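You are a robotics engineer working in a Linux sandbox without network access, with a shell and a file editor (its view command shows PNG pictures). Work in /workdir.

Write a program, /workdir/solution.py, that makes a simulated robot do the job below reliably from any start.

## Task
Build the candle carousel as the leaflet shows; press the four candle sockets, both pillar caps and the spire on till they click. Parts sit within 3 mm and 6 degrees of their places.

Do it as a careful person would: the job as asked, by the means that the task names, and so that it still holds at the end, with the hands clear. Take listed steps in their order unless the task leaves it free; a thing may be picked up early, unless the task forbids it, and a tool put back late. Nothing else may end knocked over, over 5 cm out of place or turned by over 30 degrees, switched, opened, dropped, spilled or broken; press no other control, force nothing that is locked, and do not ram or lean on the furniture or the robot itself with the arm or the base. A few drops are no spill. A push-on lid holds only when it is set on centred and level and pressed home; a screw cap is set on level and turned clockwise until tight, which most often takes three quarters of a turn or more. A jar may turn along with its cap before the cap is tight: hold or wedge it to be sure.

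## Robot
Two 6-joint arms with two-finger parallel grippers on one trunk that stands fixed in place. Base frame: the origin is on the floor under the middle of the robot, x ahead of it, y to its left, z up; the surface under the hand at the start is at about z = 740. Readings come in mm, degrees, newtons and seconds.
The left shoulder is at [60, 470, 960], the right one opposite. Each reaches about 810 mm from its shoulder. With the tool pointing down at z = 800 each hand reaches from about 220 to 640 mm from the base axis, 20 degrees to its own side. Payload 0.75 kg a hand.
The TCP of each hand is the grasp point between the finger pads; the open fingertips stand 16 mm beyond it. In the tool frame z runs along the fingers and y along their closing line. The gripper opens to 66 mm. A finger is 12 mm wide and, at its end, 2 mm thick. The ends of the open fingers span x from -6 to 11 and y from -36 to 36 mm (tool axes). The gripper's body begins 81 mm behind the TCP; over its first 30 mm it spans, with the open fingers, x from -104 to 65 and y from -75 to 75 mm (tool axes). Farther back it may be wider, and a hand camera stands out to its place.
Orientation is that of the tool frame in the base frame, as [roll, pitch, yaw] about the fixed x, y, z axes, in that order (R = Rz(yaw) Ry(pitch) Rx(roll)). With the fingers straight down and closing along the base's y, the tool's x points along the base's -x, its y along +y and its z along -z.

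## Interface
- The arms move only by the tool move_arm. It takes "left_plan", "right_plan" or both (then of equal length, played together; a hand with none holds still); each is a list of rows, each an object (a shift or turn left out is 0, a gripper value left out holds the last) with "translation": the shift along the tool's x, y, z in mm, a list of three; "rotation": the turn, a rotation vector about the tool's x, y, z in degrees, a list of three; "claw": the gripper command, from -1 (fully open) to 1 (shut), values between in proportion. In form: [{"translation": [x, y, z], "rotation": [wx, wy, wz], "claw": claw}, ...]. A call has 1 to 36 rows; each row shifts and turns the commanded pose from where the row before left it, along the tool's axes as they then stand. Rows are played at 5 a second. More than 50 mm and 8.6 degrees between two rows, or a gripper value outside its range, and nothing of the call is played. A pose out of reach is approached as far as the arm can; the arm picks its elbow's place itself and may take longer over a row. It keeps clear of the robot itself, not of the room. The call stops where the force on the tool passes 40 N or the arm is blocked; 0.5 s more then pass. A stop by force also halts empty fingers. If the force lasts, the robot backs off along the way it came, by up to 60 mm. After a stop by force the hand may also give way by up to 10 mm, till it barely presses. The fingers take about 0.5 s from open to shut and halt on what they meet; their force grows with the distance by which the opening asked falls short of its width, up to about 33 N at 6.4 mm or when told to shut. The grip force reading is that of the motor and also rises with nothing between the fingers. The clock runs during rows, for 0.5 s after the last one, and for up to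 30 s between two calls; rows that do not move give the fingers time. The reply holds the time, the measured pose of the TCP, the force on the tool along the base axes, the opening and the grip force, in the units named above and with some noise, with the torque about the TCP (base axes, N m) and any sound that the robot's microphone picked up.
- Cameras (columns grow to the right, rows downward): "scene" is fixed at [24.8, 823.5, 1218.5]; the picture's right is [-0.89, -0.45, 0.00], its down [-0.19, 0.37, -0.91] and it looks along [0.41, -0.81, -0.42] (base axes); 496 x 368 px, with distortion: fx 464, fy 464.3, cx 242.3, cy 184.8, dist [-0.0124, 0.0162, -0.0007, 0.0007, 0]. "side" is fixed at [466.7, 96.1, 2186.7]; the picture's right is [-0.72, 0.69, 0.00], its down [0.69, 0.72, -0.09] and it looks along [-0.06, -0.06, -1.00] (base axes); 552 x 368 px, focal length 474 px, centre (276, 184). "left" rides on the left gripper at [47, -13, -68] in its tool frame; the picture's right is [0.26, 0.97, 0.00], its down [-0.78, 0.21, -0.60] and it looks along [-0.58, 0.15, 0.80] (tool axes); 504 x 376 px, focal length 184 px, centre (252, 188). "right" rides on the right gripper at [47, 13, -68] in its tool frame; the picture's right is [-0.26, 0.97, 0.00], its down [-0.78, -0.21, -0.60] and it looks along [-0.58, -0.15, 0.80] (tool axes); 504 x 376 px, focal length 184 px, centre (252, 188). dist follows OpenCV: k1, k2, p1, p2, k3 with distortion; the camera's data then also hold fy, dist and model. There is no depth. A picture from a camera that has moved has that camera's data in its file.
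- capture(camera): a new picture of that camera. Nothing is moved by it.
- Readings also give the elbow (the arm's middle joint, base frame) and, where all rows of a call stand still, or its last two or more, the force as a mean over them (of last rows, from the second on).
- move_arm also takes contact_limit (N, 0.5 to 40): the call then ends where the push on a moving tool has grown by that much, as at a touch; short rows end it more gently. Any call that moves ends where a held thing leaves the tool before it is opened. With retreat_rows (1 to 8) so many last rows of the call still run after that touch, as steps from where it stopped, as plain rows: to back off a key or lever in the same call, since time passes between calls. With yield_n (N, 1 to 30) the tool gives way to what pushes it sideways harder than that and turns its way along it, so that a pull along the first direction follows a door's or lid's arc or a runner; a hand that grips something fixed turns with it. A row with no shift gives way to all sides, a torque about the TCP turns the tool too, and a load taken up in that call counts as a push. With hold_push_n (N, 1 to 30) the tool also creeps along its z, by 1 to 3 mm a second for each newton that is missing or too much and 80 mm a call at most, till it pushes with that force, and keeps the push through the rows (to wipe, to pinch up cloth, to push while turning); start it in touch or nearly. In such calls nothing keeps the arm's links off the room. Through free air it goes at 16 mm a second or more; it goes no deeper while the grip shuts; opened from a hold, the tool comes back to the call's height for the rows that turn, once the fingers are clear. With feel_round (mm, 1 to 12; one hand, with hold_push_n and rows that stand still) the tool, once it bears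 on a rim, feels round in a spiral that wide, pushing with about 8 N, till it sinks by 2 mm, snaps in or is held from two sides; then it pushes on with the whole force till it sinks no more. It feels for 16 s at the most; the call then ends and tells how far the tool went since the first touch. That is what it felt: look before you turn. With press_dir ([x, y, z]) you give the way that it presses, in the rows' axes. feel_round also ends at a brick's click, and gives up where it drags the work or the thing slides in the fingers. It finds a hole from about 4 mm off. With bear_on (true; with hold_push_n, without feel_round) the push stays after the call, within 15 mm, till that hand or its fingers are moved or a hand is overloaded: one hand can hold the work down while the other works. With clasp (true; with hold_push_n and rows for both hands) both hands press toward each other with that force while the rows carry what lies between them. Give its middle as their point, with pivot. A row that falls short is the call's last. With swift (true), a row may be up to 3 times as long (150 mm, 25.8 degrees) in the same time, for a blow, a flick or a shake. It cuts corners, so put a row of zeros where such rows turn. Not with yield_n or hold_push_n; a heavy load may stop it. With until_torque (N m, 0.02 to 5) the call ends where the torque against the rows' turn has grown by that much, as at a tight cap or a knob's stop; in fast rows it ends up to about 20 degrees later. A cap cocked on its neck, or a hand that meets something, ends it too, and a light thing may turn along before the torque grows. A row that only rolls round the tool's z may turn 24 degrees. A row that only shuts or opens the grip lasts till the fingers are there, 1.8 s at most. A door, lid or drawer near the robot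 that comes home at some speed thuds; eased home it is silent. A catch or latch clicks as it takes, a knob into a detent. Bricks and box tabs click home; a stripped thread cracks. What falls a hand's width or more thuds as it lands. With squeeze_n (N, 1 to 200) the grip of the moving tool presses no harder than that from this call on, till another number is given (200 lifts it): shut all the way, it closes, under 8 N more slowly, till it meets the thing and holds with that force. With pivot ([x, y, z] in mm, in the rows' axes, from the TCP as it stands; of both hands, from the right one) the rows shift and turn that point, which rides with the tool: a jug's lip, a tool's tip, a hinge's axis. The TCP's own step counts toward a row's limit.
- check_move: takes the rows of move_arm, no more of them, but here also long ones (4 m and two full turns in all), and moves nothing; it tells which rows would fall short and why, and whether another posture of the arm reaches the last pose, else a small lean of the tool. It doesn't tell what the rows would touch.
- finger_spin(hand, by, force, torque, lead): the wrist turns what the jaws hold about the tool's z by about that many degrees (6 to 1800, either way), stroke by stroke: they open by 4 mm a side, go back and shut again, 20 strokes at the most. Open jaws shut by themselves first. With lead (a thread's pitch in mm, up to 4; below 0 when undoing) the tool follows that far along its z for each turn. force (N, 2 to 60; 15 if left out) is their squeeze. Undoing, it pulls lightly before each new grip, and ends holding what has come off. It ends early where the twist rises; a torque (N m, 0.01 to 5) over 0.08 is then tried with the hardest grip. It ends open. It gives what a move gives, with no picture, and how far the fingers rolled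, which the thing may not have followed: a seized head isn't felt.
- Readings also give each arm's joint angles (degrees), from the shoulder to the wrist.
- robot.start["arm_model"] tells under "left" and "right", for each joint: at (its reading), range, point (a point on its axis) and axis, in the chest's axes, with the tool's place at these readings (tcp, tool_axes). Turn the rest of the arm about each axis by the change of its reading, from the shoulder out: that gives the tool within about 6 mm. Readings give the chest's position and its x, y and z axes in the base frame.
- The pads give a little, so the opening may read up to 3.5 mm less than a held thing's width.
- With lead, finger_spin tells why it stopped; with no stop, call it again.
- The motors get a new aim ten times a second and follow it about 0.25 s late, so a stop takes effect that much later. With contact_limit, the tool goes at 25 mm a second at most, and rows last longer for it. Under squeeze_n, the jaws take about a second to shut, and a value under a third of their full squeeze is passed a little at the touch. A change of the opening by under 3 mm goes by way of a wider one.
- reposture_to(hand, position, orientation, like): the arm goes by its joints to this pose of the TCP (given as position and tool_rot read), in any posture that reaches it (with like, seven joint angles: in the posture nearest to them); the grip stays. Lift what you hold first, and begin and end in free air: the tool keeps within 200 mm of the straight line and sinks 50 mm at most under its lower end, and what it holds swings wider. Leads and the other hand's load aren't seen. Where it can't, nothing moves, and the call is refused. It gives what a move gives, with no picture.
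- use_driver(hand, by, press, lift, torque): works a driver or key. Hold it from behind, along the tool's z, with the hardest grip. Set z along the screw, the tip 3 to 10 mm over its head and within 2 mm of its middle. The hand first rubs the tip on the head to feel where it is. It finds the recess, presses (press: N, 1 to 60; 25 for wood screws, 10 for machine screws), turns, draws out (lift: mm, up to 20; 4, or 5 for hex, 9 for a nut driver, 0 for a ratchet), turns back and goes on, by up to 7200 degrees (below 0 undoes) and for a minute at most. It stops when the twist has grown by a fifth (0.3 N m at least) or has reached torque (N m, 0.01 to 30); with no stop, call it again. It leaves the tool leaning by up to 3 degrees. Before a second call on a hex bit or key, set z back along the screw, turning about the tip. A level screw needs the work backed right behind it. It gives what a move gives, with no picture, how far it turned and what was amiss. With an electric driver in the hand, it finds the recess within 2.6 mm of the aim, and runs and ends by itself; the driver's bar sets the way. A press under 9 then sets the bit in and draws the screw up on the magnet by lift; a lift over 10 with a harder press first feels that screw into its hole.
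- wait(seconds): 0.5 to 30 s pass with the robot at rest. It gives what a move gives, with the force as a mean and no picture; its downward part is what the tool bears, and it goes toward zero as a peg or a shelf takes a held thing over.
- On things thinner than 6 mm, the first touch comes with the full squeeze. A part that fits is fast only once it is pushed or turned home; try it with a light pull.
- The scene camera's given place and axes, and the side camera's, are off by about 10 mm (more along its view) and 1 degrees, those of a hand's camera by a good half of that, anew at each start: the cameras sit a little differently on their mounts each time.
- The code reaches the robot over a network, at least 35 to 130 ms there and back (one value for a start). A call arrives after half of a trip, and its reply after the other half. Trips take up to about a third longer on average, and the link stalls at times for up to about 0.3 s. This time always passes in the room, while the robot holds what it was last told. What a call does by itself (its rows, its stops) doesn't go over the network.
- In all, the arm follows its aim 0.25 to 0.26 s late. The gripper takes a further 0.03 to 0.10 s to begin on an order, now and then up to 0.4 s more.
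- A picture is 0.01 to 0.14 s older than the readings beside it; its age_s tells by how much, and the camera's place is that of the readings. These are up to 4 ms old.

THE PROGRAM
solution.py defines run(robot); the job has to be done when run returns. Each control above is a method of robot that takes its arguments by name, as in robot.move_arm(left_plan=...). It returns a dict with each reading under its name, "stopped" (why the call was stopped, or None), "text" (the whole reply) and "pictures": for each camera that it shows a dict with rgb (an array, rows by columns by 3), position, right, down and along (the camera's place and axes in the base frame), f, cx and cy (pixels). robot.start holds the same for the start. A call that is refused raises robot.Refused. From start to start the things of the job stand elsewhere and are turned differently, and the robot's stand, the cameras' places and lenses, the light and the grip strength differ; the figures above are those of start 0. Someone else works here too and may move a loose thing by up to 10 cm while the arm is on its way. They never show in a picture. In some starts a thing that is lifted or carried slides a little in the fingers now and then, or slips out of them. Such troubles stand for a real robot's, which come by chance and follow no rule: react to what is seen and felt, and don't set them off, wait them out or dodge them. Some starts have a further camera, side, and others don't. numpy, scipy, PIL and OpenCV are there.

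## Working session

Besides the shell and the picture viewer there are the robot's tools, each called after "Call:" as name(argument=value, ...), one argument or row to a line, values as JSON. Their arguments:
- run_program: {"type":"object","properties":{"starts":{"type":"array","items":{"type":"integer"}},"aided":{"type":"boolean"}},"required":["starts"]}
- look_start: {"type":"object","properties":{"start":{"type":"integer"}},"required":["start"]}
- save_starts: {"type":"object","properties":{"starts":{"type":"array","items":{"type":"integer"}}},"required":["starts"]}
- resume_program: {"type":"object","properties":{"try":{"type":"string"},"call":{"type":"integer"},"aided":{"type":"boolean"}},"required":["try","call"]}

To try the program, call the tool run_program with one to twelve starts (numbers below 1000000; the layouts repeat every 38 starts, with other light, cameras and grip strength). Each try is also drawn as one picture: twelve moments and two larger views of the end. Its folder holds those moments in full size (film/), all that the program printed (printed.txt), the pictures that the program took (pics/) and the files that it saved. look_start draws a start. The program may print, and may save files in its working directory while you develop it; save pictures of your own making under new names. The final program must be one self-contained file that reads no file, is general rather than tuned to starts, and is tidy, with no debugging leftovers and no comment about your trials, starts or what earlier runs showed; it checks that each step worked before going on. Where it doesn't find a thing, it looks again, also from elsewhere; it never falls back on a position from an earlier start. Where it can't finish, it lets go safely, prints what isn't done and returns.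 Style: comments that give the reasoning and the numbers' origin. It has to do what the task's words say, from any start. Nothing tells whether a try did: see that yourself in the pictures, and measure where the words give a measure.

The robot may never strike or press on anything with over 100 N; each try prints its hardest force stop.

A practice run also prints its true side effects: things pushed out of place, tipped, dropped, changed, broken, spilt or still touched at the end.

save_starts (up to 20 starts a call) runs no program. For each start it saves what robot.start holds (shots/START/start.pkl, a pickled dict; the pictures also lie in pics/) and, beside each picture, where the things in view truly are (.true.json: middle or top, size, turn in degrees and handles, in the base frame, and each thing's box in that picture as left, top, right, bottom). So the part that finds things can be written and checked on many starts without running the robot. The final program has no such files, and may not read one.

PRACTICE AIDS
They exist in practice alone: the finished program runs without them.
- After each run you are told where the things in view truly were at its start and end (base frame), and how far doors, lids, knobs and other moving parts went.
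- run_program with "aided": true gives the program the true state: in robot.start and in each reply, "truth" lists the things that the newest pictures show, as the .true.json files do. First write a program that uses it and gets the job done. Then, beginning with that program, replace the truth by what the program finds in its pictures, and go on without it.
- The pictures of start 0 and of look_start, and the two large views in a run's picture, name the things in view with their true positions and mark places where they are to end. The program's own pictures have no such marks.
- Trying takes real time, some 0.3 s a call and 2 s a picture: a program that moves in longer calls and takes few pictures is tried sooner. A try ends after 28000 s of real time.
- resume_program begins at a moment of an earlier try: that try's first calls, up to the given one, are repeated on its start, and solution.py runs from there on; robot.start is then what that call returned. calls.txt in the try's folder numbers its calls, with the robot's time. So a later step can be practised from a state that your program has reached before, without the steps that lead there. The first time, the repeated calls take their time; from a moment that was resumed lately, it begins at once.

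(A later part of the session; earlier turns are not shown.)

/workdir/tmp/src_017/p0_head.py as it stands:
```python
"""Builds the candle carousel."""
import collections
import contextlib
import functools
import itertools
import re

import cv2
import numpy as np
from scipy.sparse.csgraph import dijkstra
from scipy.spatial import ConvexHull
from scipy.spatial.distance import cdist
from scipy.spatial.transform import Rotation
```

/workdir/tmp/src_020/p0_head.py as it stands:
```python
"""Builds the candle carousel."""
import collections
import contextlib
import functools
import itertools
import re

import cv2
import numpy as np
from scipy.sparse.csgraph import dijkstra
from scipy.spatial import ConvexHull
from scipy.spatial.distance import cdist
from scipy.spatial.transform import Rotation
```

```bash
cd /workdir && ls src dev && cat dev/mk.sh && wc -l src/*.py
```

```text
dev:
brief.sh
dry.py
dryall.sh
e1.py
e2.py
e3.py
e4.py
ed.py
fall.py
lab.py
mk.sh
show.py
sum.sh
synth.py
tail.py
trace.py
x0.py

src:
p0_head.py
p1_geometry.py
p2_arm.py
p3_shapes.py
p4_vision.py
p4b_finding.py
p5_calibration.py
p6_planning.py
p7_bench.py
p8_handling.py
p9_job.py
#!/bin/bash
# dev/mk.sh [RUN CALL]: dev build; with RUN CALL the checkpoint is embedded for resume_program
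cd /workdir; cat src/p0_head.py dev/trace.py $(LC_ALL=C ls src/p*.py | grep -v p0_) dev/tail.py > solution.py
if [ -n "$1" ]; then echo "_AT = $2; _STATE = '$(cat runs/$1/state_$2.txt)'" >> solution.py; fi
python -m py_compile solution.py
    14 src/p0_head.py
   169 src/p1_geometry.py
   220 src/p2_arm.py
   202 src/p3_shapes.py
   281 src/p4_vision.py
   108 src/p4b_finding.py
    77 src/p5_calibration.py
   141 src/p6_planning.py
   209 src/p7_bench.py
   465 src/p8_handling.py
   467 src/p9_job.py
  2353 total
```

```bash
cd /workdir && cat src/p0_head.py src/p1_geometry.py src/p2_arm.py
```

```text
"""Builds the candle carousel."""
import collections
import contextlib
import functools
import itertools
import re

import cv2
import numpy as np
from scipy.sparse.csgraph import dijkstra
from scipy.spatial import ConvexHull
from scipy.spatial.distance import cdist
from scipy.spatial.transform import Rotation

# ---------------------------------------------------------------------------
# Geometry. Poses are 4x4 matrices, lengths are mm, angles are radians unless a
# name says otherwise. Most functions take stacks of poses as well as one.
# ---------------------------------------------------------------------------
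DEG = np.pi / 180
UP = np.array([0.0, 0.0, 1.0])
TABLE = 740.0


def norm(v):
    return np.sqrt((np.asarray(v, float) ** 2).sum(-1))


def unit(v):
    return v / np.maximum(norm(v), 1e-9)[..., None]


def wrap(angle, period=2 * np.pi):
    return (angle + period / 2) % period - period / 2


def bearing(v):
    return np.arctan2(v[..., 1], v[..., 0])


def heading(angle):
    return np.stack([np.cos(angle), np.sin(angle), np.zeros_like(angle, float)], -1)


def shift(v):
    v = np.asarray(v, float)
    pose = np.zeros(v.shape[:-1] + (4, 4)) + np.eye(4)
    pose[..., :3, 3] = v
    return pose


def lift(height):
    return shift(np.multiply.outer(height, UP))


def turn(axis, angle):
    """A turn about the x (0), y (1) or z (2) axis."""
    pose = np.zeros(np.shape(angle) + (4, 4)) + np.eye(4)
    i, j = (axis + 1) % 3, (axis + 2) % 3
    pose[..., i, i] = pose[..., j, j] = np.cos(angle)
    pose[..., j, i] = np.sin(angle)
    pose[..., i, j] = -np.sin(angle)
    return pose


def spin(rotation_vector):
    v = np.asarray(rotation_vector, float)
    pose = np.zeros(v.shape[:-1] + (4, 4)) + np.eye(4)
    matrices = Rotation.from_rotvec(v.reshape(-1, 3)).as_matrix()
    pose[..., :3, :3] = matrices.reshape(v.shape[:-1] + (3, 3))
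    return pose


def inverse(pose):
    return np.linalg.inv(pose)


def origin(pose):
    return pose[..., :3, 3]


def carry(pose, points):
    """Points given in a pose's frame, in the frame that the pose is given in."""
    points = np.asarray(points, float)
    if points.ndim == 1:
        return pose[..., :3, :3] @ points + origin(pose)
    return points @ np.swapaxes(pose[..., :3, :3], -1, -2) + origin(pose)[..., None, :]


def nudged(pose, step):
    """The pose shifted by step[:3] and turned about its origin by step[3:], in base axes."""
    step = np.asarray(step, float)
    moved = spin(step[..., 3:]) @ pose
    moved[..., :3, 3] = origin(pose) + step[..., :3]
    return moved


def step_between(start, end):
    """The step for which nudged(start, step) is end."""
    rotation = Rotation.from_matrix(end[:3, :3] @ start[:3, :3].T)
    return np.r_[origin(end) - origin(start), rotation.as_rotvec()]


def lean(pose):
    return np.arccos(np.clip(pose[..., 2, 2], -1, 1))


def yaw_of(pose):
    return bearing(pose[..., :3, 0])


def standing(position, yaw=0.0):
    return shift(position) @ turn(2, yaw)


def on_table(pose):
    return standing([*origin(pose)[:2], TABLE], yaw_of(pose))


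def hand_attitude(yaw, tilt):
    """Fingers down, then tilted forward along yaw; the pads stay upright planes."""
    return turn(2, yaw) @ turn(1, np.pi - np.asarray(tilt))


# ---------------------------------------------------------------------------
# Kinematics. The link lengths are those of robot.start["arm_model"].
# ---------------------------------------------------------------------------
SIDES = {"left": 1, "right": -1}
UPPER_ARM = np.array([59.55, 0.0, 300.0])
FOREARM = 300.0
HAND_LENGTH = 199.7
JOINT_AXES = (2, 1, 1, 2, 1, 2)
# Narrower than the joints' ranges: the waist keeps the forearm off the trunk, and the elbow
# and the wrist's pitch avoid the stretched positions, where the robot tracks a pose poorly.
JOINT_LOW = np.array([-75, -50, 28, -160, 13, -165]) * DEG
JOINT_HIGH = np.array([75, 69.5, 160, 160, 121, 165]) * DEG


def shoulder(side):
    return np.array([60.0, 470.0 * SIDES[side], 960.0])


def joint_frames(side, q):
    """The frames of the six joints and, last, that of the tool."""
    q = np.asarray(q, float)
    links = (0 * UP, UPPER_ARM, FOREARM * UP, 0 * UP, 0 * UP, HAND_LENGTH * UP)
    pose, frames = shift(shoulder(side)), []
    for j, (axis, link) in enumerate(zip(JOINT_AXES, links)):
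        frames.append(pose @ turn(axis, q[..., j]))
        pose = frames[-1] @ shift(link)
    return frames + [pose]


def forward(side, q):
    return joint_frames(side, q)[-1]


def jacobian(side, q, point):
    """How a point that rides with the tool shifts, and the tool turns, with each joint."""
    frames = joint_frames(side, q)
    axes = np.array([frame[:3, axis] for frame, axis in zip(frames, JOINT_AXES)])
    levers = point - np.array([origin(frame) for frame in frames[:6]])
    return np.c_[np.cross(axes, levers), axes].T


def backward(side, pose):
    """Joint angles for a tool pose, elbow up. Out of reach, the elbow comes out stretched."""
    wrist = origin(pose) - HAND_LENGTH * pose[..., :3, 2] - shoulder(side)
    upper, crook = norm(UPPER_ARM), np.arctan2(UPPER_ARM[0], UPPER_ARM[2])
    cosine = (norm(wrist) ** 2 - upper ** 2 - FOREARM ** 2) / (2 * upper * FOREARM)
    bend = np.arccos(np.clip(cosine, -1, 1))
    waist = bearing(wrist)
    pitch = (np.arctan2(norm(wrist[..., :2]), wrist[..., 2]) - crook
             - np.arctan2(FOREARM * np.sin(bend), upper + FOREARM * np.cos(bend)))
    m = turn(1, -(pitch + bend + crook)) @ turn(2, -waist) @ pose
    return np.stack([waist, pitch, bend + crook, np.arctan2(m[..., 1, 2], m[..., 0, 2]),
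                     lean(m), np.arctan2(m[..., 2, 1], -m[..., 2, 0])], -1)


def joint_room(q):
    """How far the tightest joint is from its limit; negative where it is beyond."""
    return np.minimum(q - JOINT_LOW, JOINT_HIGH - q).min(-1)



# ---------------------------------------------------------------------------
# One arm. Its readings are off by a fixed angle in each joint, and each joint is
# a soft spring with dry friction, so all aims are worked out joint by joint.
# ---------------------------------------------------------------------------
# Joint springs in N mm per radian. They give the 0.15 N/mm sideways and 0.7 N/mm
# downwards with which the tool yields.
STIFFNESS = np.array([43, 265, 227, 78, 37, 10.4]) * 1000
# The share of the way to its aim that a joint at rest creeps during one call.
CREEP = np.array([0.2, 0.02, 0.25, 0.05, 0.3, 0.3])
# Each call lands about 0.55 mm off along each axis; these six shifts have that spread.
SCATTER = 0.95 * np.r_[np.eye(3), -np.eye(3)]
# The ends of the shoulder's and the wrist pitch's ranges; the robot cuts a call short at an aim beyond.
HIGHEST_AIM = np.array([np.inf, 69.9, np.inf, np.inf, 125.9, np.inf]) * DEG
FULL_OPENING = 66
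ROWS_PER_CALL = 36


class Trouble(Exception):
    """A step did not work out; the caller may look again and retry."""


class GiveUp(Exception):
    """The job cannot be finished."""


class Lost(Trouble):
    """A thing is not where it was thought to be."""

    def __init__(self, thing):
        super().__init__(f"the {thing.shape.name} is not where it was")
        self.thing = thing


def shoulder_load(q):
    return max(np.sin(q[1] + 0.2), -0.3)


def sag(q):
    """How far gravity takes each joint beyond its aim."""
    return np.array([0, 0.58 + 0.88 * shoulder_load(q), 0.45, 0, 0.1, 0]) * DEG


def slack(q):
    """How far friction lets each joint stay behind, either way."""
    return np.array([0.15, 0.58 + 0.48 * shoulder_load(q), 0.45, 0.17, 0.25, 0.17]) * DEG


class Arm:
    def __init__(self, robot, side, arms):
        self.robot, self.side, self.arms = robot, side, arms
        self.errors = np.zeros(12)  # six joint offsets, then the camera's shift and turn
        self.way = np.ones(6)       # the direction in which each joint last moved
        self.bias = np.zeros(6)     # what sag() lacks in the present posture
        self.held = None
        self.grip = None            # pose of the held thing in the tool's frame
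        self.clicked = False
        self.read(robot.start)
        self.aim = self.reading - sag(self.q)

    @property
    def q(self):
        return self.reading + self.errors[:6]

    @property
    def pose(self):
        return forward(self.side, self.q)

    @property
    def pull(self):
        """How far each joint would move on if it had no friction and touched nothing."""
        return self.aim + sag(self.q) + self.bias - self.reading

    def mirrored(self, angles):
        """The robot counts its three roll joints the other way round on the left."""
        return angles * np.where(np.array(JOINT_AXES) == 2, -SIDES[self.side], 1)

    def read(self, reply):
        """Takes over a reply. The tool's place refines the joint angles, rounded to 0.1 degree."""
        q = self.mirrored(np.delete(reply[self.side + "_joint angles"], 2) * DEG)
        rotation = Rotation.from_euler("xyz", reply[self.side + "_tool_rot"], degrees=True)
        told = shift(reply[self.side + "_position"]) @ spin(rotation.as_rotvec())
        noise = np.r_[[0.08] * 3, [0.06 * DEG] * 3, [0.03 * DEG] * 6]
        slopes = np.r_[jacobian(self.side, q, origin(told)), np.eye(6)]
        misses = np.r_[step_between(forward(self.side, q), told), np.zeros(6)]
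        self.reading = q + np.linalg.lstsq(slopes / noise[:, None], misses / noise, rcond=None)[0]
        self.opening, self.force = reply[self.side + "_grip_width"], norm(reply[self.side + "_force"])

    def command(self, control, **arguments):
        """Calls one of the robot's controls. The idle arm is read too, since it creeps."""
        reply = control(**arguments)
        for arm in self.arms:
            arm.read(reply)
        for sound in re.findall(r"snap|click|pop", str(reply.get("heard"))):
            self.clicked = sound != "pop"  # a pop is a click that has come undone
        return reply

    def anchor(self):
        """Rows are relative, so this tells the robot our aim outright: stay where you are."""
        aim = self.reading - sag(self.q)
        pose = forward(self.side, aim)
        with contextlib.suppress(self.robot.Refused):
            self.command(self.robot.reposture_to, hand=self.side, position=origin(pose).tolist(),
                         orientation=Rotation.from_matrix(pose[:3, :3]).as_euler("xyz", degrees=True).tolist(),
                         like=np.insert(self.mirrored(aim) / DEG, 2, 0).tolist())
            self.aim, self.bias = aim, np.zeros(6)

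    def play(self, aims, openings=()):
        """Sends joint aims as rows, one each where the rows' size limits allow."""
        rows, marks = [], [self.aim]
        for aim in np.minimum(aims, HIGHEST_AIM):
            stride = step_between(forward(self.side, marks[-1]), forward(self.side, aim))
            count = int(max(norm(stride[:3]) / 44, norm(stride[3:]) / (7.5 * DEG))) + 1
            marks.extend(np.linspace(marks[-1], aim, count + 1)[1:])
        poses = forward(self.side, marks)
        for before, after in zip(poses, poses[1:]):
            step = step_between(np.eye(4), inverse(before) @ after)
            rows.append({"translation": step[:3].tolist(), "rotation": (step[3:] / DEG).tolist()})
        for row, width in zip(rows, openings):
            row["claw"] = float(np.clip(1 - 2 * width / FULL_OPENING, -1, 1))
        for first in range(0, len(rows), ROWS_PER_CALL):
            plan = rows[first:first + ROWS_PER_CALL]
            stopped = self.command(self.robot.move_arm, **{self.side + "_plan": plan})["stopped"]
            self.aim = marks[first + len(plan)]
            # The hardest press winds a joint up by 7 degrees; more means that rows were cut short.
            if stopped or (abs(self.pull) > slack(self.q) + 8 * DEG).any():
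                for arm in self.arms:  # a stop makes the robot aim both arms where they are
                    arm.aim = arm.reading
                    arm.anchor()
                raise Trouble(f"the {self.side} arm did not get there: {stopped or 'it fell short'}")

    def follow(self, path):
        """Moves through true joint angles, taking up each joint's slack where it reverses."""
        aims, last = [], self.q
        for q in path:
            moving = abs(q - last) > 0.04 * DEG
            self.way = np.where(moving, np.sign(q - last), self.way)
            last = np.where(moving, q, last)
            aims.append(q - self.errors[:6] - sag(q) + self.way * slack(q))
        self.play(aims + aims[-1:])
        self.bias += self.way * slack(self.q) - self.pull

    def line_to(self, goal, stride, start=None):
        """Joint angles along a straight line, about stride mm apart, easing in and out."""
        start = self.pose if start is None else start
        step = step_between(start, goal)
        count = int((norm(step[:3]) + 150 * norm(step[3:])) / stride) + 2
        shares = (1 - np.cos(np.linspace(0, np.pi, count + 1)[1:])) / 2
        return backward(self.side, nudged(start, shares[:, None] * step))

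    def set_opening(self, width, rows=1):
        """Moves the fingers alone, spread over so many rows."""
        self.play([self.aim] * (rows + 2), np.linspace(self.opening, width, rows + 1)[1:])

    def inch(self, point, target, free=True):
        """One small pure shift that, in free air, should bring a point of the tool to a target.

        A row that turns the tool lands a few tenths of a degree off, a pure shift does not.
        The shift is picked by predicting which joints it will carry out of their slack.
        """
        want, before, play = target - carry(self.pose, point), self.reading, slack(self.q)
        per_mm = inverse(jacobian(self.side, self.aim, origin(forward(self.side, self.aim))))[:, :3]
        effect = jacobian(self.side, self.q, carry(self.pose, point))[:3]
        step = want
        for span in (10, 4, 1.6, 0.6, 0.2):
            steps = step + span * box_corners(*[np.linspace(-1, 1, 11)] * 3)
            pulls = self.pull + (steps[:, None] + SCATTER) @ per_mm.T
            misses = np.clip(CREEP * pulls, pulls - play, pulls + play) @ effect.T - want
            costs = (norm(misses * [1, 1, 0.5]) ** 2).mean(1) + (0.08 * norm(steps - want)) ** 2
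            step = steps[costs.argmin()]
        shares = np.linspace(0, 1, int(norm(step) / 3) + 3)[1:, None]
        self.play(backward(self.side, shift(shares * step) @ forward(self.side, self.aim)))
        moved = abs(self.reading - before) > 0.06 * DEG + CREEP * play
        self.way = np.where(moved, np.sign(self.reading - before), self.way)
        if free:  # a joint that has moved is at one end of its slack, and no joint is beyond an end
            self.bias += 0.6 * (np.where(moved, self.way * play, self.pull.clip(-play, play)) - self.pull)
        miss = target - carry(self.pose, point)
        TRACE("    inch", self.side, "want", want, "step", step, "miss", miss)
        return miss

    def settle(self, point, target, tolerance):
        """Inches till a point of the tool is over its target and about level with it."""
        miss = target - carry(self.pose, point)
        for widening in np.linspace(1, 1.8, 8):
            if norm(miss * [1, 1, 0.5]) < tolerance * widening:
                break
            miss = self.inch(point, target)
        return miss

    def winding(self, point, push):
        """How far the joints' aims have to lead for a point of the tool to push with a force vector."""
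        return push @ jacobian(self.side, self.q, carry(self.pose, point))[:3] / STIFFNESS

    def press(self, point, force, track, sway):
        """Bears down by so many N more at a point of the tool, keeping it plumb under the pose track.

        Winding up each joint's spring, unlike a deeper aim, does not also bend the wrist.
        Then it sways out and in once by so many N, which frees a part that has cocked.
        """
        astray = self.q - backward(self.side, lift(origin(self.pose - track)[2]) @ track)
        sways = np.outer(sway * np.sin(np.linspace(0, 2 * np.pi, 9 if sway else 1)), heading(self.q[0]))
        aims = self.aim + self.winding(point, sways - force * UP) - 0.8 * astray
        self.play([(self.aim + aims[0]) / 2, *aims])

    def stir(self, point, force):
        """Bears down at a point of the tool with a push that swings twice round the vertical.

        A part that friction holds on a hole's chamfer slides in once the push leans that way.
        The shoulder and the elbow keep their slack taken up; the light joints do the swinging.
        """
        play = slack(self.q) * [0, 1, 1, 0, 0, 0]
        pushes = force * (0.3 * heading(self.q[0] + np.linspace(np.pi, 5 * np.pi, 13)) - UP)
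        aims = self.aim - self.pull + self.pull.clip(-play, play) + self.winding(point, pushes)
        self.play([(self.aim + aims[0]) / 2, *aims, (self.aim + aims[-1]) / 2, self.aim])

    def relax(self):
        """Takes all push off the joints without moving them."""
        self.bias = np.zeros(6)
        self.play(np.linspace(self.aim, self.aim - self.pull, 4)[1:])
```

```bash
cd /workdir && cat src/p9_job.py
```

```text
# ---------------------------------------------------------------------------
# The job.
# ---------------------------------------------------------------------------
HAND_OVER_COST = 4.0  # what a further take and put counts against an awkward direct move
PATIENCE = 7          # so many setbacks in a row, with no part built in between, end the job

Move = collections.namedtuple("Move", "cost arm part hand seat")


def ghost_carousel(pose):
    """The carousel's tall parts as they will stand on a base at this pose."""
    return ([Thing(BASE, pose), Thing(TURNTABLE, pose @ lift(17.0)), Thing(BAR, pose @ lift(135.0))]
            + [Thing(PILLAR, pose @ shift(hole - 13 * UP)) for hole in PILLAR_HOLES]
            + [Thing(CANDLE, pose @ shift(hole + 3 * UP)) for hole in SOCKET_HOLES])


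class Builder(Handler):
    def __init__(self, robot):
        super().__init__(robot)
        self.missing = []  # parts that are being looked for
        self.prepared = False

    def costs_to_take(self, arm, part, things=None):
        """Per grasp of a part, what it costs this arm to take it so from among the things."""
        costs, hands = zip(*grasps(part))
        return costs + costs_of(self.ways_to_take(arm, part, hands, things))

    def least_cost_to_take(self, part, things=None):
        return min(self.costs_to_take(arm, part, things).min() for arm in self.arms)

    def cheapest_move(self, parts, seats, ghosts=()):
        """The easiest way to bring one of some like parts to one of the seats."""
        moves, hands = [Move(np.inf, None, None, None, None)], np.array([hand for _, hand in grasps(parts[0])])
        for arm in self.arms:
            takes = np.array([self.costs_to_take(arm, part) for part in parts])
            usable = takes.min(0) < np.inf
            for seat in seats if usable.any() else ():
                puts = self.ways(arm, parts[0].shape, seat.poses(), hands[usable], seat.rises(), [*self.things, *ghosts])
                totals = takes[:, usable] + costs_of(puts)
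                index, grasp = np.unravel_index(totals.argmin(), totals.shape)
                moves.append(Move(totals.min(), arm, parts[index], hands[usable][grasp], seat))
        return min(moves, key=lambda move: move.cost)

    def table_spots(self, shape, costs, ghosts=(), count=8):
        """Seats on free table top, where a map of costs over GRID is lowest."""
        room = cv2.distanceTransform((~taken_by([*self.things, *ghosts]) & (self.depth > 0)).astype(np.uint8),
                                     cv2.DIST_L2, 5) * CELL
        half, seats = int(shape.radius / CELL) + 2, []
        for yaw in np.arange(0, 180, 45) * DEG if shape is BAR else [None]:
            gaps = cv2.erode(room, footprint(carry(turn(2, yaw or 0), shape.skin), -half * CELL, (2 * half + 1,) * 2))
            totals = np.where(gaps > 22, costs + (45 / gaps.clip(1, 70)) ** 2, np.inf)
            for _ in range(count if yaw is None else count // 2):
                spot = GRID.reshape(-1, 3)[totals.argmin()]
                if totals.min() < np.inf:
                    seats.append(Seat([], spot, 0, yaw))
                totals[norm(GRID - spot) < 50] = np.inf
        return seats

    def reaches(self):
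        """Per arm, a map over GRID of the distance from its shoulder."""
        return np.array([norm((GRID - shoulder(arm.side))[..., :2]) for arm in self.arms])

    def set_aside(self, part, ghosts):
        """Moves a loose part to an easy spot among the others, clear of the carousel's ghosts."""
        costs = ((self.reaches().min(0) - 430) / 110) ** 2 + norm(GRID - origin(part.pose)) / 300
        costs += part.shape.height / 60 * (200 / norm(GRID - ghosts[0].middle)) ** 2
        costs[abs(GRID[..., 1]) > 480] = np.inf  # other people's things lie out there
        spots = self.table_spots(part.shape, costs, ghosts)
        move = self.cheapest_move([part], spots, ghosts)
        if move.arm is None:
            raise Trouble(f"the {part.shape.name} cannot be moved out of the way")
        TRACE("ASIDE", part.shape.name, move.arm.side, "cost", move.cost, origin(part.pose), move.seat.mouth)
        self.carry_out(move)

    def uncover(self, part):
        """Sets aside one of the other parts that keep both hands from this one."""
        left = list(self.things)
        for other in sorted(left, key=lambda other: norm(other.middle - part.middle))[1:]:
            if other.shape in HANDLING and other.shape is not TURNTABLE and not other.built:
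                left.remove(other)
                if self.least_cost_to_take(part, left) < np.inf:
                    nearer = min(map(shoulder, SIDES), key=lambda place: norm(place - part.middle))
                    lane = [Thing(BASE, on_table(shift(spot))) for spot in np.linspace(nearer, part.middle, 8)]
                    return self.set_aside(other, ghost_carousel(self.base.pose) + lane)
        raise Trouble(f"a {part.shape.name} is out of reach")

    def choose_station(self):
        """Where to build: near both shoulders, on the table, past the racks and past few parts."""
        start = origin(self.base.pose)
        spots = GRID[::2, ::2][(self.depth[::2, ::2] > 115) & (abs(GRID[::2, ::2, 1]) < 150)]
        spots = np.r_[[start], spots[spots[:, 0] < start[0]]]
        farther = np.maximum(*(norm((spots - shoulder(side))[:, :2]) for side in SIDES))
        lengths = norm(spots - start)
        costs = ((farther - 570).clip(0) / 30) ** 2 + lengths / 200 + (lengths > 0)
        swept = {}
        for thing in self.things:
            if thing is not self.base and not thing.support:
                rim = (thing.skin - start)[:, :2]
                along = (unit(spots - start)[:, :2] @ rim.T).clip(0, lengths[:, None])
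                gaps = norm(rim - along[..., None] * unit(spots - start)[:, None, :2]).min(1) - BASE.radius
                swept[thing] = gaps < min(20, gaps[0] - 4)
                costs += np.where(swept[thing], np.inf if thing.shape in STOCK else 1.5, 0)
        best = costs.argmin()
        return spots[best], [thing for thing in swept if swept[thing][best]]

    def prepare(self):
        """Draws the base to where both hands reach all of it, after moving parts out of the way.

        In the way is also a part that the growing carousel would keep the hands from.
        """
        station, parts = self.choose_station()
        TRACE("STATION", origin(self.base.pose), station, yaw_of(self.base.pose) / DEG)
        ghosts = ghost_carousel(standing(station, yaw_of(self.base.pose)))
        for part in self.things:
            if part.shape in LOOSE_PARTS and part.shape is not BUSH and part not in parts:
                if self.least_cost_to_take(part, self.things + ghosts) > self.least_cost_to_take(part) + HAND_OVER_COST:
                    parts.append(part)
        ghosts += [Thing(BASE, shift(spot)) for spot in np.linspace(origin(self.base.pose), station, 5)]
        for part in sorted(parts, key=lambda part: -part.shape.height):
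            self.set_aside(part, ghosts)
        for tolerance in (15, 25, 40):
            if norm(station - origin(self.base.pose)) > tolerance:
                self.draw_base(station)

    def draw_base(self, station):
        """Slides the base over the table with the shut fingers in its middle hole."""
        def plan(arm):
            hands = np.concatenate([hand_attitude(np.arange(0, 360, 10) * DEG, tilt) for tilt in TILTS])
            start = Space(arm.side, 0, [thing for thing in self.things if thing is not self.base])
            later = Space(arm.side, 0, [thing for thing in self.things if carrier_of(thing) is not self.base])
            way = station - origin(self.base.pose)
            return start.best(shift(carry(self.base.pose, 20 * UP)) @ hands @ shift(-tips), 3 * hands[:, 2, 2], (0, 25),
                              judge=lambda pose: sum(later.best(shift([k * way]) @ pose)[0] for k in (0.3, 0.6, 1)))

        tips = np.array([5.0, 0.0, 14.0])
        arm = min(self.arms, key=lambda arm: plan(arm)[0])
        pose = plan(arm)[1]
        if pose is None:
            return  # it is then built where it stands
        self.rest(self.other(arm))
        self.inspect(arm, self.base, pose)
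        arm.set_opening(0)
        self.travel(arm, shift(carry(self.base.pose, 27 * UP) - carry(pose, tips)) @ pose, 12)
        if not self.measure(self.base, [self.picture(arm)], 6):
            raise Lost(self.base)
        hole = carry(self.base.pose, BASE.height * UP)
        arm.settle(tips, hole + 5 * UP, 2)
        if self.lower(arm, tips, hole, 6) < 3:
            raise Lost(self.base)
        # The base drags by a few N, which would bend the arm and make the slanting fingers climb out.
        # So the joints are wound up for a pull along the way and downward that grows with the hand's lag.
        start, way = arm.pose, (station - origin(self.base.pose)) * [1, 1, 0]
        ends = shift(np.linspace(0 * way, way + 5 * unit(way), int(norm(way) / 20) + 4)) @ start
        pull = 1.5 * unit(way) - 2 * UP
        with contextlib.suppress(Trouble):  # the base has moved all the same, and is measured below
            for before, after in zip(ends, ends[1:]):
                arm.follow(arm.line_to(after, 5, before) + arm.winding(tips, pull))
                pull = np.clip(pull + carry(after - arm.pose, tips) * [0.08, 0.08, 0.2], [-7, -7, -5], [7, 7, -1])
                TRACE("  leg", carry(arm.pose - after, tips), pull, arm.force)
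        self.relocate(self.base, shift((origin(arm.pose - start) - 2 * unit(way)) * [1, 1, 0]) @ self.base.pose)
        arm.relax()
        self.rise(arm, 30)
        self.inspect(arm, self.base, arm.pose)
        TRACE("DRAWN", origin(self.base.pose), yaw_of(self.base.pose) / DEG)

    def occupants(self, seat):
        return [part for part in self.things if seat == part.seat]

    def shared_spots(self, shape):
        """Free spots on the table, as far as may be within the reach of both arms."""
        return self.table_spots(shape, ((self.reaches().max(0) - 500).clip(0) / 100) ** 2)

    def easy_spots(self, shape, arm, count):
        """Free spots on the table at which an arm can hold its hand in most ways."""
        costs = ((self.reaches()[self.arms.index(arm)] - 430) / 60) ** 2
        return self.table_spots(shape, np.where(abs(GRID[..., 1]) < 480, costs, np.inf), count=count)

    def waysides(self, part):
        """Seats in which a part can stay while it changes hands or grasps."""
        shape, seats = part.shape, []
        if shape is CANDLE:
            seats = [Seat([socket], SOCKET.height * UP, HANDLING[shape].depth) for socket in self.built(SOCKET)]
        elif shape in (SOCKET, PILLAR):
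            seats = [Seat([self.base], hole, HANDLING[shape].depth) for hole in PILLAR_HOLES]
        elif shape in LOOSE_PARTS:
            seats = self.shared_spots(shape)
        for arm in self.arms if has_fallen(part) else ():
            height = origin(part.pose)[2] - part.skin[:, 2].min()
            for spot in self.easy_spots(shape, arm, 2):
                seats += [spot] * (shape is not TURNTABLE)
                # It may also be laid down anew, turned so that the hand can come at it from its top.
                for yaw in bearing(shoulder(arm.side) - spot.mouth) + np.array([-70, 0, 70]) * DEG:
                    foot = spot.mouth + height * UP - shape.middle[2] * heading(yaw)
                    seats.append(Seat([], foot, 0, yaw, lean(part.pose)))
        return [seat for seat in seats if not self.occupants(seat)]

    def first_leg(self, parts, seat, direct):
        """The first of two moves that bring a part to a seat, if they are easier than the direct one."""
        shape, limit, chosen = parts[0].shape, direct.cost, direct
        for wayside in self.waysides(parts[0]):
            if norm(wayside.mouth - seat.mouth) > 10:
                onward = self.cheapest_move([Thing(shape, wayside.poses()[0])], [seat]).cost
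                if has_fallen(parts[0]):  # standing it up or turning it is a gain even if more moves must follow
                    onward = min(onward, 60 if wayside.tip else 15)
                if HAND_OVER_COST + onward < limit:
                    move = self.cheapest_move(parts, [wayside])
                    if HAND_OVER_COST + onward + move.cost < limit:
                        limit, chosen = HAND_OVER_COST + onward + move.cost, move
        return chosen

    def turn_table(self, turntable, angle):
        """Turns the turntable by its spindle, as far toward an angle as one stroke goes; false if none does."""
        steps, strokes = max(round(abs(angle) / (10 * DEG)), 1), []
        for arm in self.arms:
            space = Space(arm.side, HANDLING[TURNTABLE].width + FINGER_ROOM,
                          [thing for thing in self.things if thing is not turntable])
            for _, hand in grasps(turntable):
                poses = (like_poses(turntable) @ hand)[::1 if angle > 0 else -1]
                costs = np.array([space.best(pose[None], rise=(0, 30))[0] for pose in poses] * 2)
                strokes += [(costs[i:i + n + 1].max() + 0.4 * (steps - n), arm, poses[i], n)
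                            for i in range(len(poses)) for n in range(1, min(steps, 12) + 1)]
        cost, arm, pose, steps = min(strokes, key=lambda stroke: stroke[0])
        TRACE("TURN", angle / DEG, cost, arm.side, steps)
        if cost == np.inf:
            return False
        self.rest(self.other(arm))
        hand = inverse(turntable.pose) @ pose
        view = self.inspect(arm, turntable, pose)
        self.grab(arm, turntable, turntable.pose @ hand, view)
        shares = (1 - np.cos(np.linspace(0, np.pi, 3 * steps + 3)[1:])) / 2
        turns = turntable.pose @ turn(2, np.sign(angle) * steps * 10 * DEG * shares) @ inverse(turntable.pose)
        arm.follow(backward(arm.side, turns @ arm.pose))
        self.relocate(turntable, turns[-1] @ turntable.pose)
        self.let_go(arm, turntable)
        return True

    def advance(self, shape, seats):
        """Makes one move toward filling one of the seats."""
        parts = [thing for thing in self.things if thing.shape is shape and not thing.built]
        # The seat farthest from the parts' own arm comes first, while the near ones are still free.
        side = min(SIDES, key=lambda side: sum(norm(part.middle - shoulder(side)) for part in parts))
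        seats = sorted(seats, key=lambda seat: -norm(seat.mouth - shoulder(side)))
        choice = ([seat for seat in seats if self.occupants(seat)][:1] or seats) if shape is TREE else seats[:1]
        parts = self.occupants(choice[0]) or [part for part in parts if has_fallen(part)][:1] or parts
        move = self.cheapest_move(parts, choice)
        if move.arm is None and min(map(self.least_cost_to_take, parts)) == np.inf:
            self.uncover(parts[0])
            return
        if shape is TREE and move.cost > 5:
            turntable = seats[0].hosts[0]
            angle = wrap(bearing(shoulder(side) - turntable.middle) - bearing(choice[-1].mouth - turntable.middle))
            if abs(angle) > 25 * DEG and self.turn_table(turntable, angle):
                return
        if move.cost > HAND_OVER_COST + 2:
            move = self.first_leg(parts, choice[-1], move)
        if move.arm is None:
            raise Trouble(f"no hand can bring a {shape.name} to its place")
        final = any(move.seat is seat for seat in choice)
        clicks = final and HANDLING[shape].clicks
        TRACE("MOVE", shape.name, move.arm.side, "cost", move.cost, "tilt", round(180 - lean(move.hand) / DEG), origin(move.part.pose), move.seat.mouth, "final" if final else "relay")
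        if self.carry_out(move, clicks) and final:
            self.sign_off(move.arm, move.part)

    def sign_off(self, arm, part):
        """Counts a part as built once it has clicked or, if it is not meant to, is seen in its place."""
        clicks = HANDLING[part.shape].clicks
        for _ in range(3):
            if clicks and not arm.clicked:
                self.press_again(arm, part)
        right = clicks and arm.clicked or self.sits_right(arm, part)
        if right and clicks and not arm.clicked:  # it is taken out and put in anew, but only once
            right, part.silent = part.silent, True
            if right:
                print(f"A {part.shape.name} looks seated, but it gave no click.")
        TRACE("PLACED", part.shape.name, origin(part.pose) - part.seat.home, lean(part.pose) / DEG, right, TRUTH(part))
        if not right:
            raise Lost(part)
        part.built = True

    def carry_out(self, move, clicks=False):
        """Takes a part and puts it in its seat. False if it had to be stood on the table instead."""
        arm = move.arm
        for attempt in range(PATIENCE):
            seat = move.seat
            # A part that has swung far round in the fingers is better taken anew.
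            if attempt > 2 or attempt and self.way_to_put(arm, seat)[0] > move.cost + 2 * HAND_OVER_COST:
                seat = self.parking_spot(arm) or seat
            try:
                if not attempt:
                    self.take(arm, move.part, move.hand)
                self.put(arm, seat, clicks)
                return seat is move.seat
            except Trouble as trouble:
                if not arm.held:
                    raise
                self.check_grip(arm)
                self.recover(trouble)
        raise GiveUp(f"the {move.part.shape.name} cannot be put down")

    def parking_spot(self, arm):
        """A spot on the table where the held part can stand, or None; the turntable would topple."""
        shape = arm.held.shape
        spots = [] if shape is TURNTABLE else self.easy_spots(shape, arm, 4) + self.shared_spots(shape)
        costs = [self.way_to_put(arm, spot)[0] for spot in spots]
        return spots[np.argmin(costs)] if min(costs, default=np.inf) < np.inf else None

    def built(self, shape):
        return [thing for thing in self.things if thing.shape is shape and thing.built]

    def leaflet(self):
        """The leaflet's steps 2 to 11, as a shape and the hosts and mouths of its places."""
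        base = [self.base]
        yield SOCKET, [(base, hole) for hole in SOCKET_HOLES]
        yield BUSH, [(base, BASE.height * UP)]
        yield TURNTABLE, [(self.built(BUSH), BUSH.height * UP)]
        yield TREE, [(self.built(TURNTABLE), hole) for hole in TREE_HOLES]
        yield PILLAR, [(base, hole) for hole in PILLAR_HOLES]
        yield CANDLE, [([socket], SOCKET.height * UP) for socket in self.built(SOCKET)]
        yield BAR, [(self.built(PILLAR), PILLAR.height * UP)]
        yield CAP, [([pillar], PILLAR.height * UP) for pillar in self.built(PILLAR)]
        yield FAN, [(self.built(TURNTABLE), TURNTABLE.height * UP)]
        # The spire goes on the spindle too, but the fan's hub shows the spindle's place better.
        yield SPIRE, [(self.built(FAN), HANDLING[FAN].depth * UP)]

    def open_step(self):
        """The shape and the unfilled seats of the first step that is not done, or None."""
        for shape, places in self.leaflet():
            seats = [Seat(hosts, mouth, HANDLING[shape].depth) for hosts, mouth in places]
            if shape is BAR:
                seats[0].entry = Seat(self.built(TURNTABLE), TURNTABLE.height * UP, 30, seats[0].yaw)
            seats = [seat for seat in seats if not any(part.built for part in self.occupants(seat))]
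            if seats:
                return shape, seats
        return None

    def still_there(self, thing, views):
        """False where the views ought to show a thing, and do not."""
        near = best_views(thing, views, self.things)
        if sum(len(view.outline(thing, self.things, 3.5)[1]) for view in near) < 25:
            return True
        return self.measure(thing, near, 5)

    def find_in_hole(self, part, views):
        """The part, if it stands in the hole that it was in or was on its way to; else None."""
        for pose, support, seat in [(part.pose, part.support, part.seat)] if part.support else part.haunts:
            probe = Thing(part.shape, standing(origin(pose), yaw_of(pose)), support)
            near = best_views(probe, views, self.things)
            search(probe, near, self.things, [2, 2, 4, 8 * DEG, 8 * DEG, 0])  # it may have stuck askew
            if near and norm(origin(pose - part.pose)[:2]) < 60 and self.measure(probe, near, 6):
                part.pose, part.support, part.seat = probe.pose, support, seat
                return part
        return None

    def find_anew(self, shape, views):
        """The likeliest loose part of a shape, standing or fallen, on the table or on a carrier, or None."""
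        carriers = taken_by([thing for thing in self.things if thing.shape in (BASE, *STOCK)])
        found = []
        for level, allowed in ((0.0, IN_REACH & (self.depth > 0)), (BASE.height, carriers)):
            for attitudes in [standing_attitudes(shape), *fallen_attitudes(shape)]:
                found += find(shape, lift(level) @ attitudes, views, self.things, allowed, 3)
        for score, thing in sorted(found, key=lambda pair: -pair[0]):
            TRACE("FOUND", shape.name, origin(thing.pose), lean(thing.pose) / DEG, score)
            if self.measure(thing, best_views(thing, views, self.things), 4):
                return thing
        return None

    def reconcile(self, views):
        """Brings the places of the things in line with some new views."""
        for carrier in [thing for thing in self.things if thing.shape in (BASE, *STOCK)]:
            if not self.still_there(carrier, views):
                found = find(carrier.shape, standing_attitudes(carrier.shape), views,
                             [thing for thing in self.things if carrier_of(thing) is not carrier],
                             norm(GRID - origin(carrier.pose)) < (350 if carrier is self.base else 180), 2)
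                for _, seen in found[:1]:
                    yaw = yaw_of(carrier.pose) + wrap(yaw_of(seen.pose) - yaw_of(carrier.pose), np.pi)
                    if carrier is self.base and norm(origin(seen.pose - carrier.pose)) > 20:
                        self.prepared = bool(self.built(BUSH))  # with its hole free, it can be drawn back
                    self.relocate(carrier, standing(origin(seen.pose), yaw))
                    self.measure_carrier(carrier, best_views(carrier, views, self.things))
        for part in list(self.things):
            loose = part.shape in HANDLING and not part.built and all(arm.held is not part for arm in self.arms)
            if loose and not self.still_there(part, views):
                self.things.remove(part)
                self.missing.append(part)
        for part in list(self.missing):
            found = self.find_in_hole(part, views) or self.find_anew(part.shape, views)
            if found:
                self.missing.remove(part)
                self.things.append(found)

    def withdraw(self):
        """Lifts both hands off whatever they are at, and sends the empty ones to their rest."""
        for arm in self.arms:
            if not arm.held and 3 < arm.opening < 25:
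                arm.set_opening(arm.opening + FINGER_ROOM, 4)
            if self.space(arm, alone=True).clearance(arm.q[None])[0] < 12:
                arm.anchor()
                self.rise(arm, 25)
        for arm in sorted(self.arms, key=lambda arm: -arm.opening):  # one that only watched goes first
            if not arm.held:
                self.rest(arm)

    def recover(self, trouble):
        """Takes the hands back after a step went wrong, and looks for what is lost."""
        TRACE("TROUBLE", trouble)
        if isinstance(trouble, Lost) and trouble.thing not in self.things + self.missing:
            self.missing.append(trouble.thing)
        for _ in range(3):
            with contextlib.suppress(Trouble):
                self.withdraw()
                break
        if isinstance(trouble, Lost):
            views = []
            # First where it was, then farther and farther around: a round part may roll.
            for offset in np.r_[np.zeros((2, 3)), ring(200, 0, 4)]:
                views += self.look_around((self.missing + [trouble.thing])[0].middle + offset)
                self.reconcile(views)
                if not self.missing:
                    return
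            raise GiveUp("not to be found: " + ", ".join(part.shape.name for part in self.missing))

    def build(self):
        """Works through the leaflet till it is done or one step has failed too often."""
        setbacks = collections.Counter()
        while not self.things or self.open_step():
            done = sum(thing.built for thing in self.things)
            try:
                if not self.things:
                    self.get_bearings()
                if not self.prepared:
                    self.prepare()
                    self.prepared = True
                setbacks[done] += 0.5  # moves that build nothing must not go on for ever either
                if setbacks[done] > PATIENCE:
                    raise GiveUp("a step keeps going wrong")
                self.advance(*self.open_step())
            except Trouble as trouble:
                setbacks[done] += 1 if self.things else 3
                if setbacks[done] > PATIENCE:
                    raise GiveUp(str(trouble)) from trouble
                self.recover(trouble)

    def clear_hands(self):
        """Sets down whatever a hand still holds and takes both hands away."""
        for arm in self.arms:
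            with contextlib.suppress(Trouble):
                if arm.held:
                    self.put(arm, self.parking_spot(arm) or self.easy_spots(arm.held.shape, arm, 1)[0])
            with contextlib.suppress(Trouble):
                if arm.held:  # with no free spot in reach, it is set on whatever is below
                    self.lower(arm, origin(arm.grip), origin(on_table(arm.pose @ arm.grip)), 0)
                    self.let_go(arm, arm.held)
        with contextlib.suppress(Trouble):
            self.withdraw()


def run(robot):
    builder = Builder(robot)
    try:
        builder.build()
    except (GiveUp, robot.Refused) as reason:
        counts = collections.Counter(LOOSE_PARTS) + collections.Counter(s for stock in STOCK.values() for s, _ in stock)
        left = counts - collections.Counter(thing.shape for thing in builder.things if thing.built)
        print(f"Not finished ({reason}). Still to be fitted:",
              ", ".join(f"{left[shape]} x {shape.name}" for shape in HANDLING if left[shape]))
    builder.clear_hands()
```

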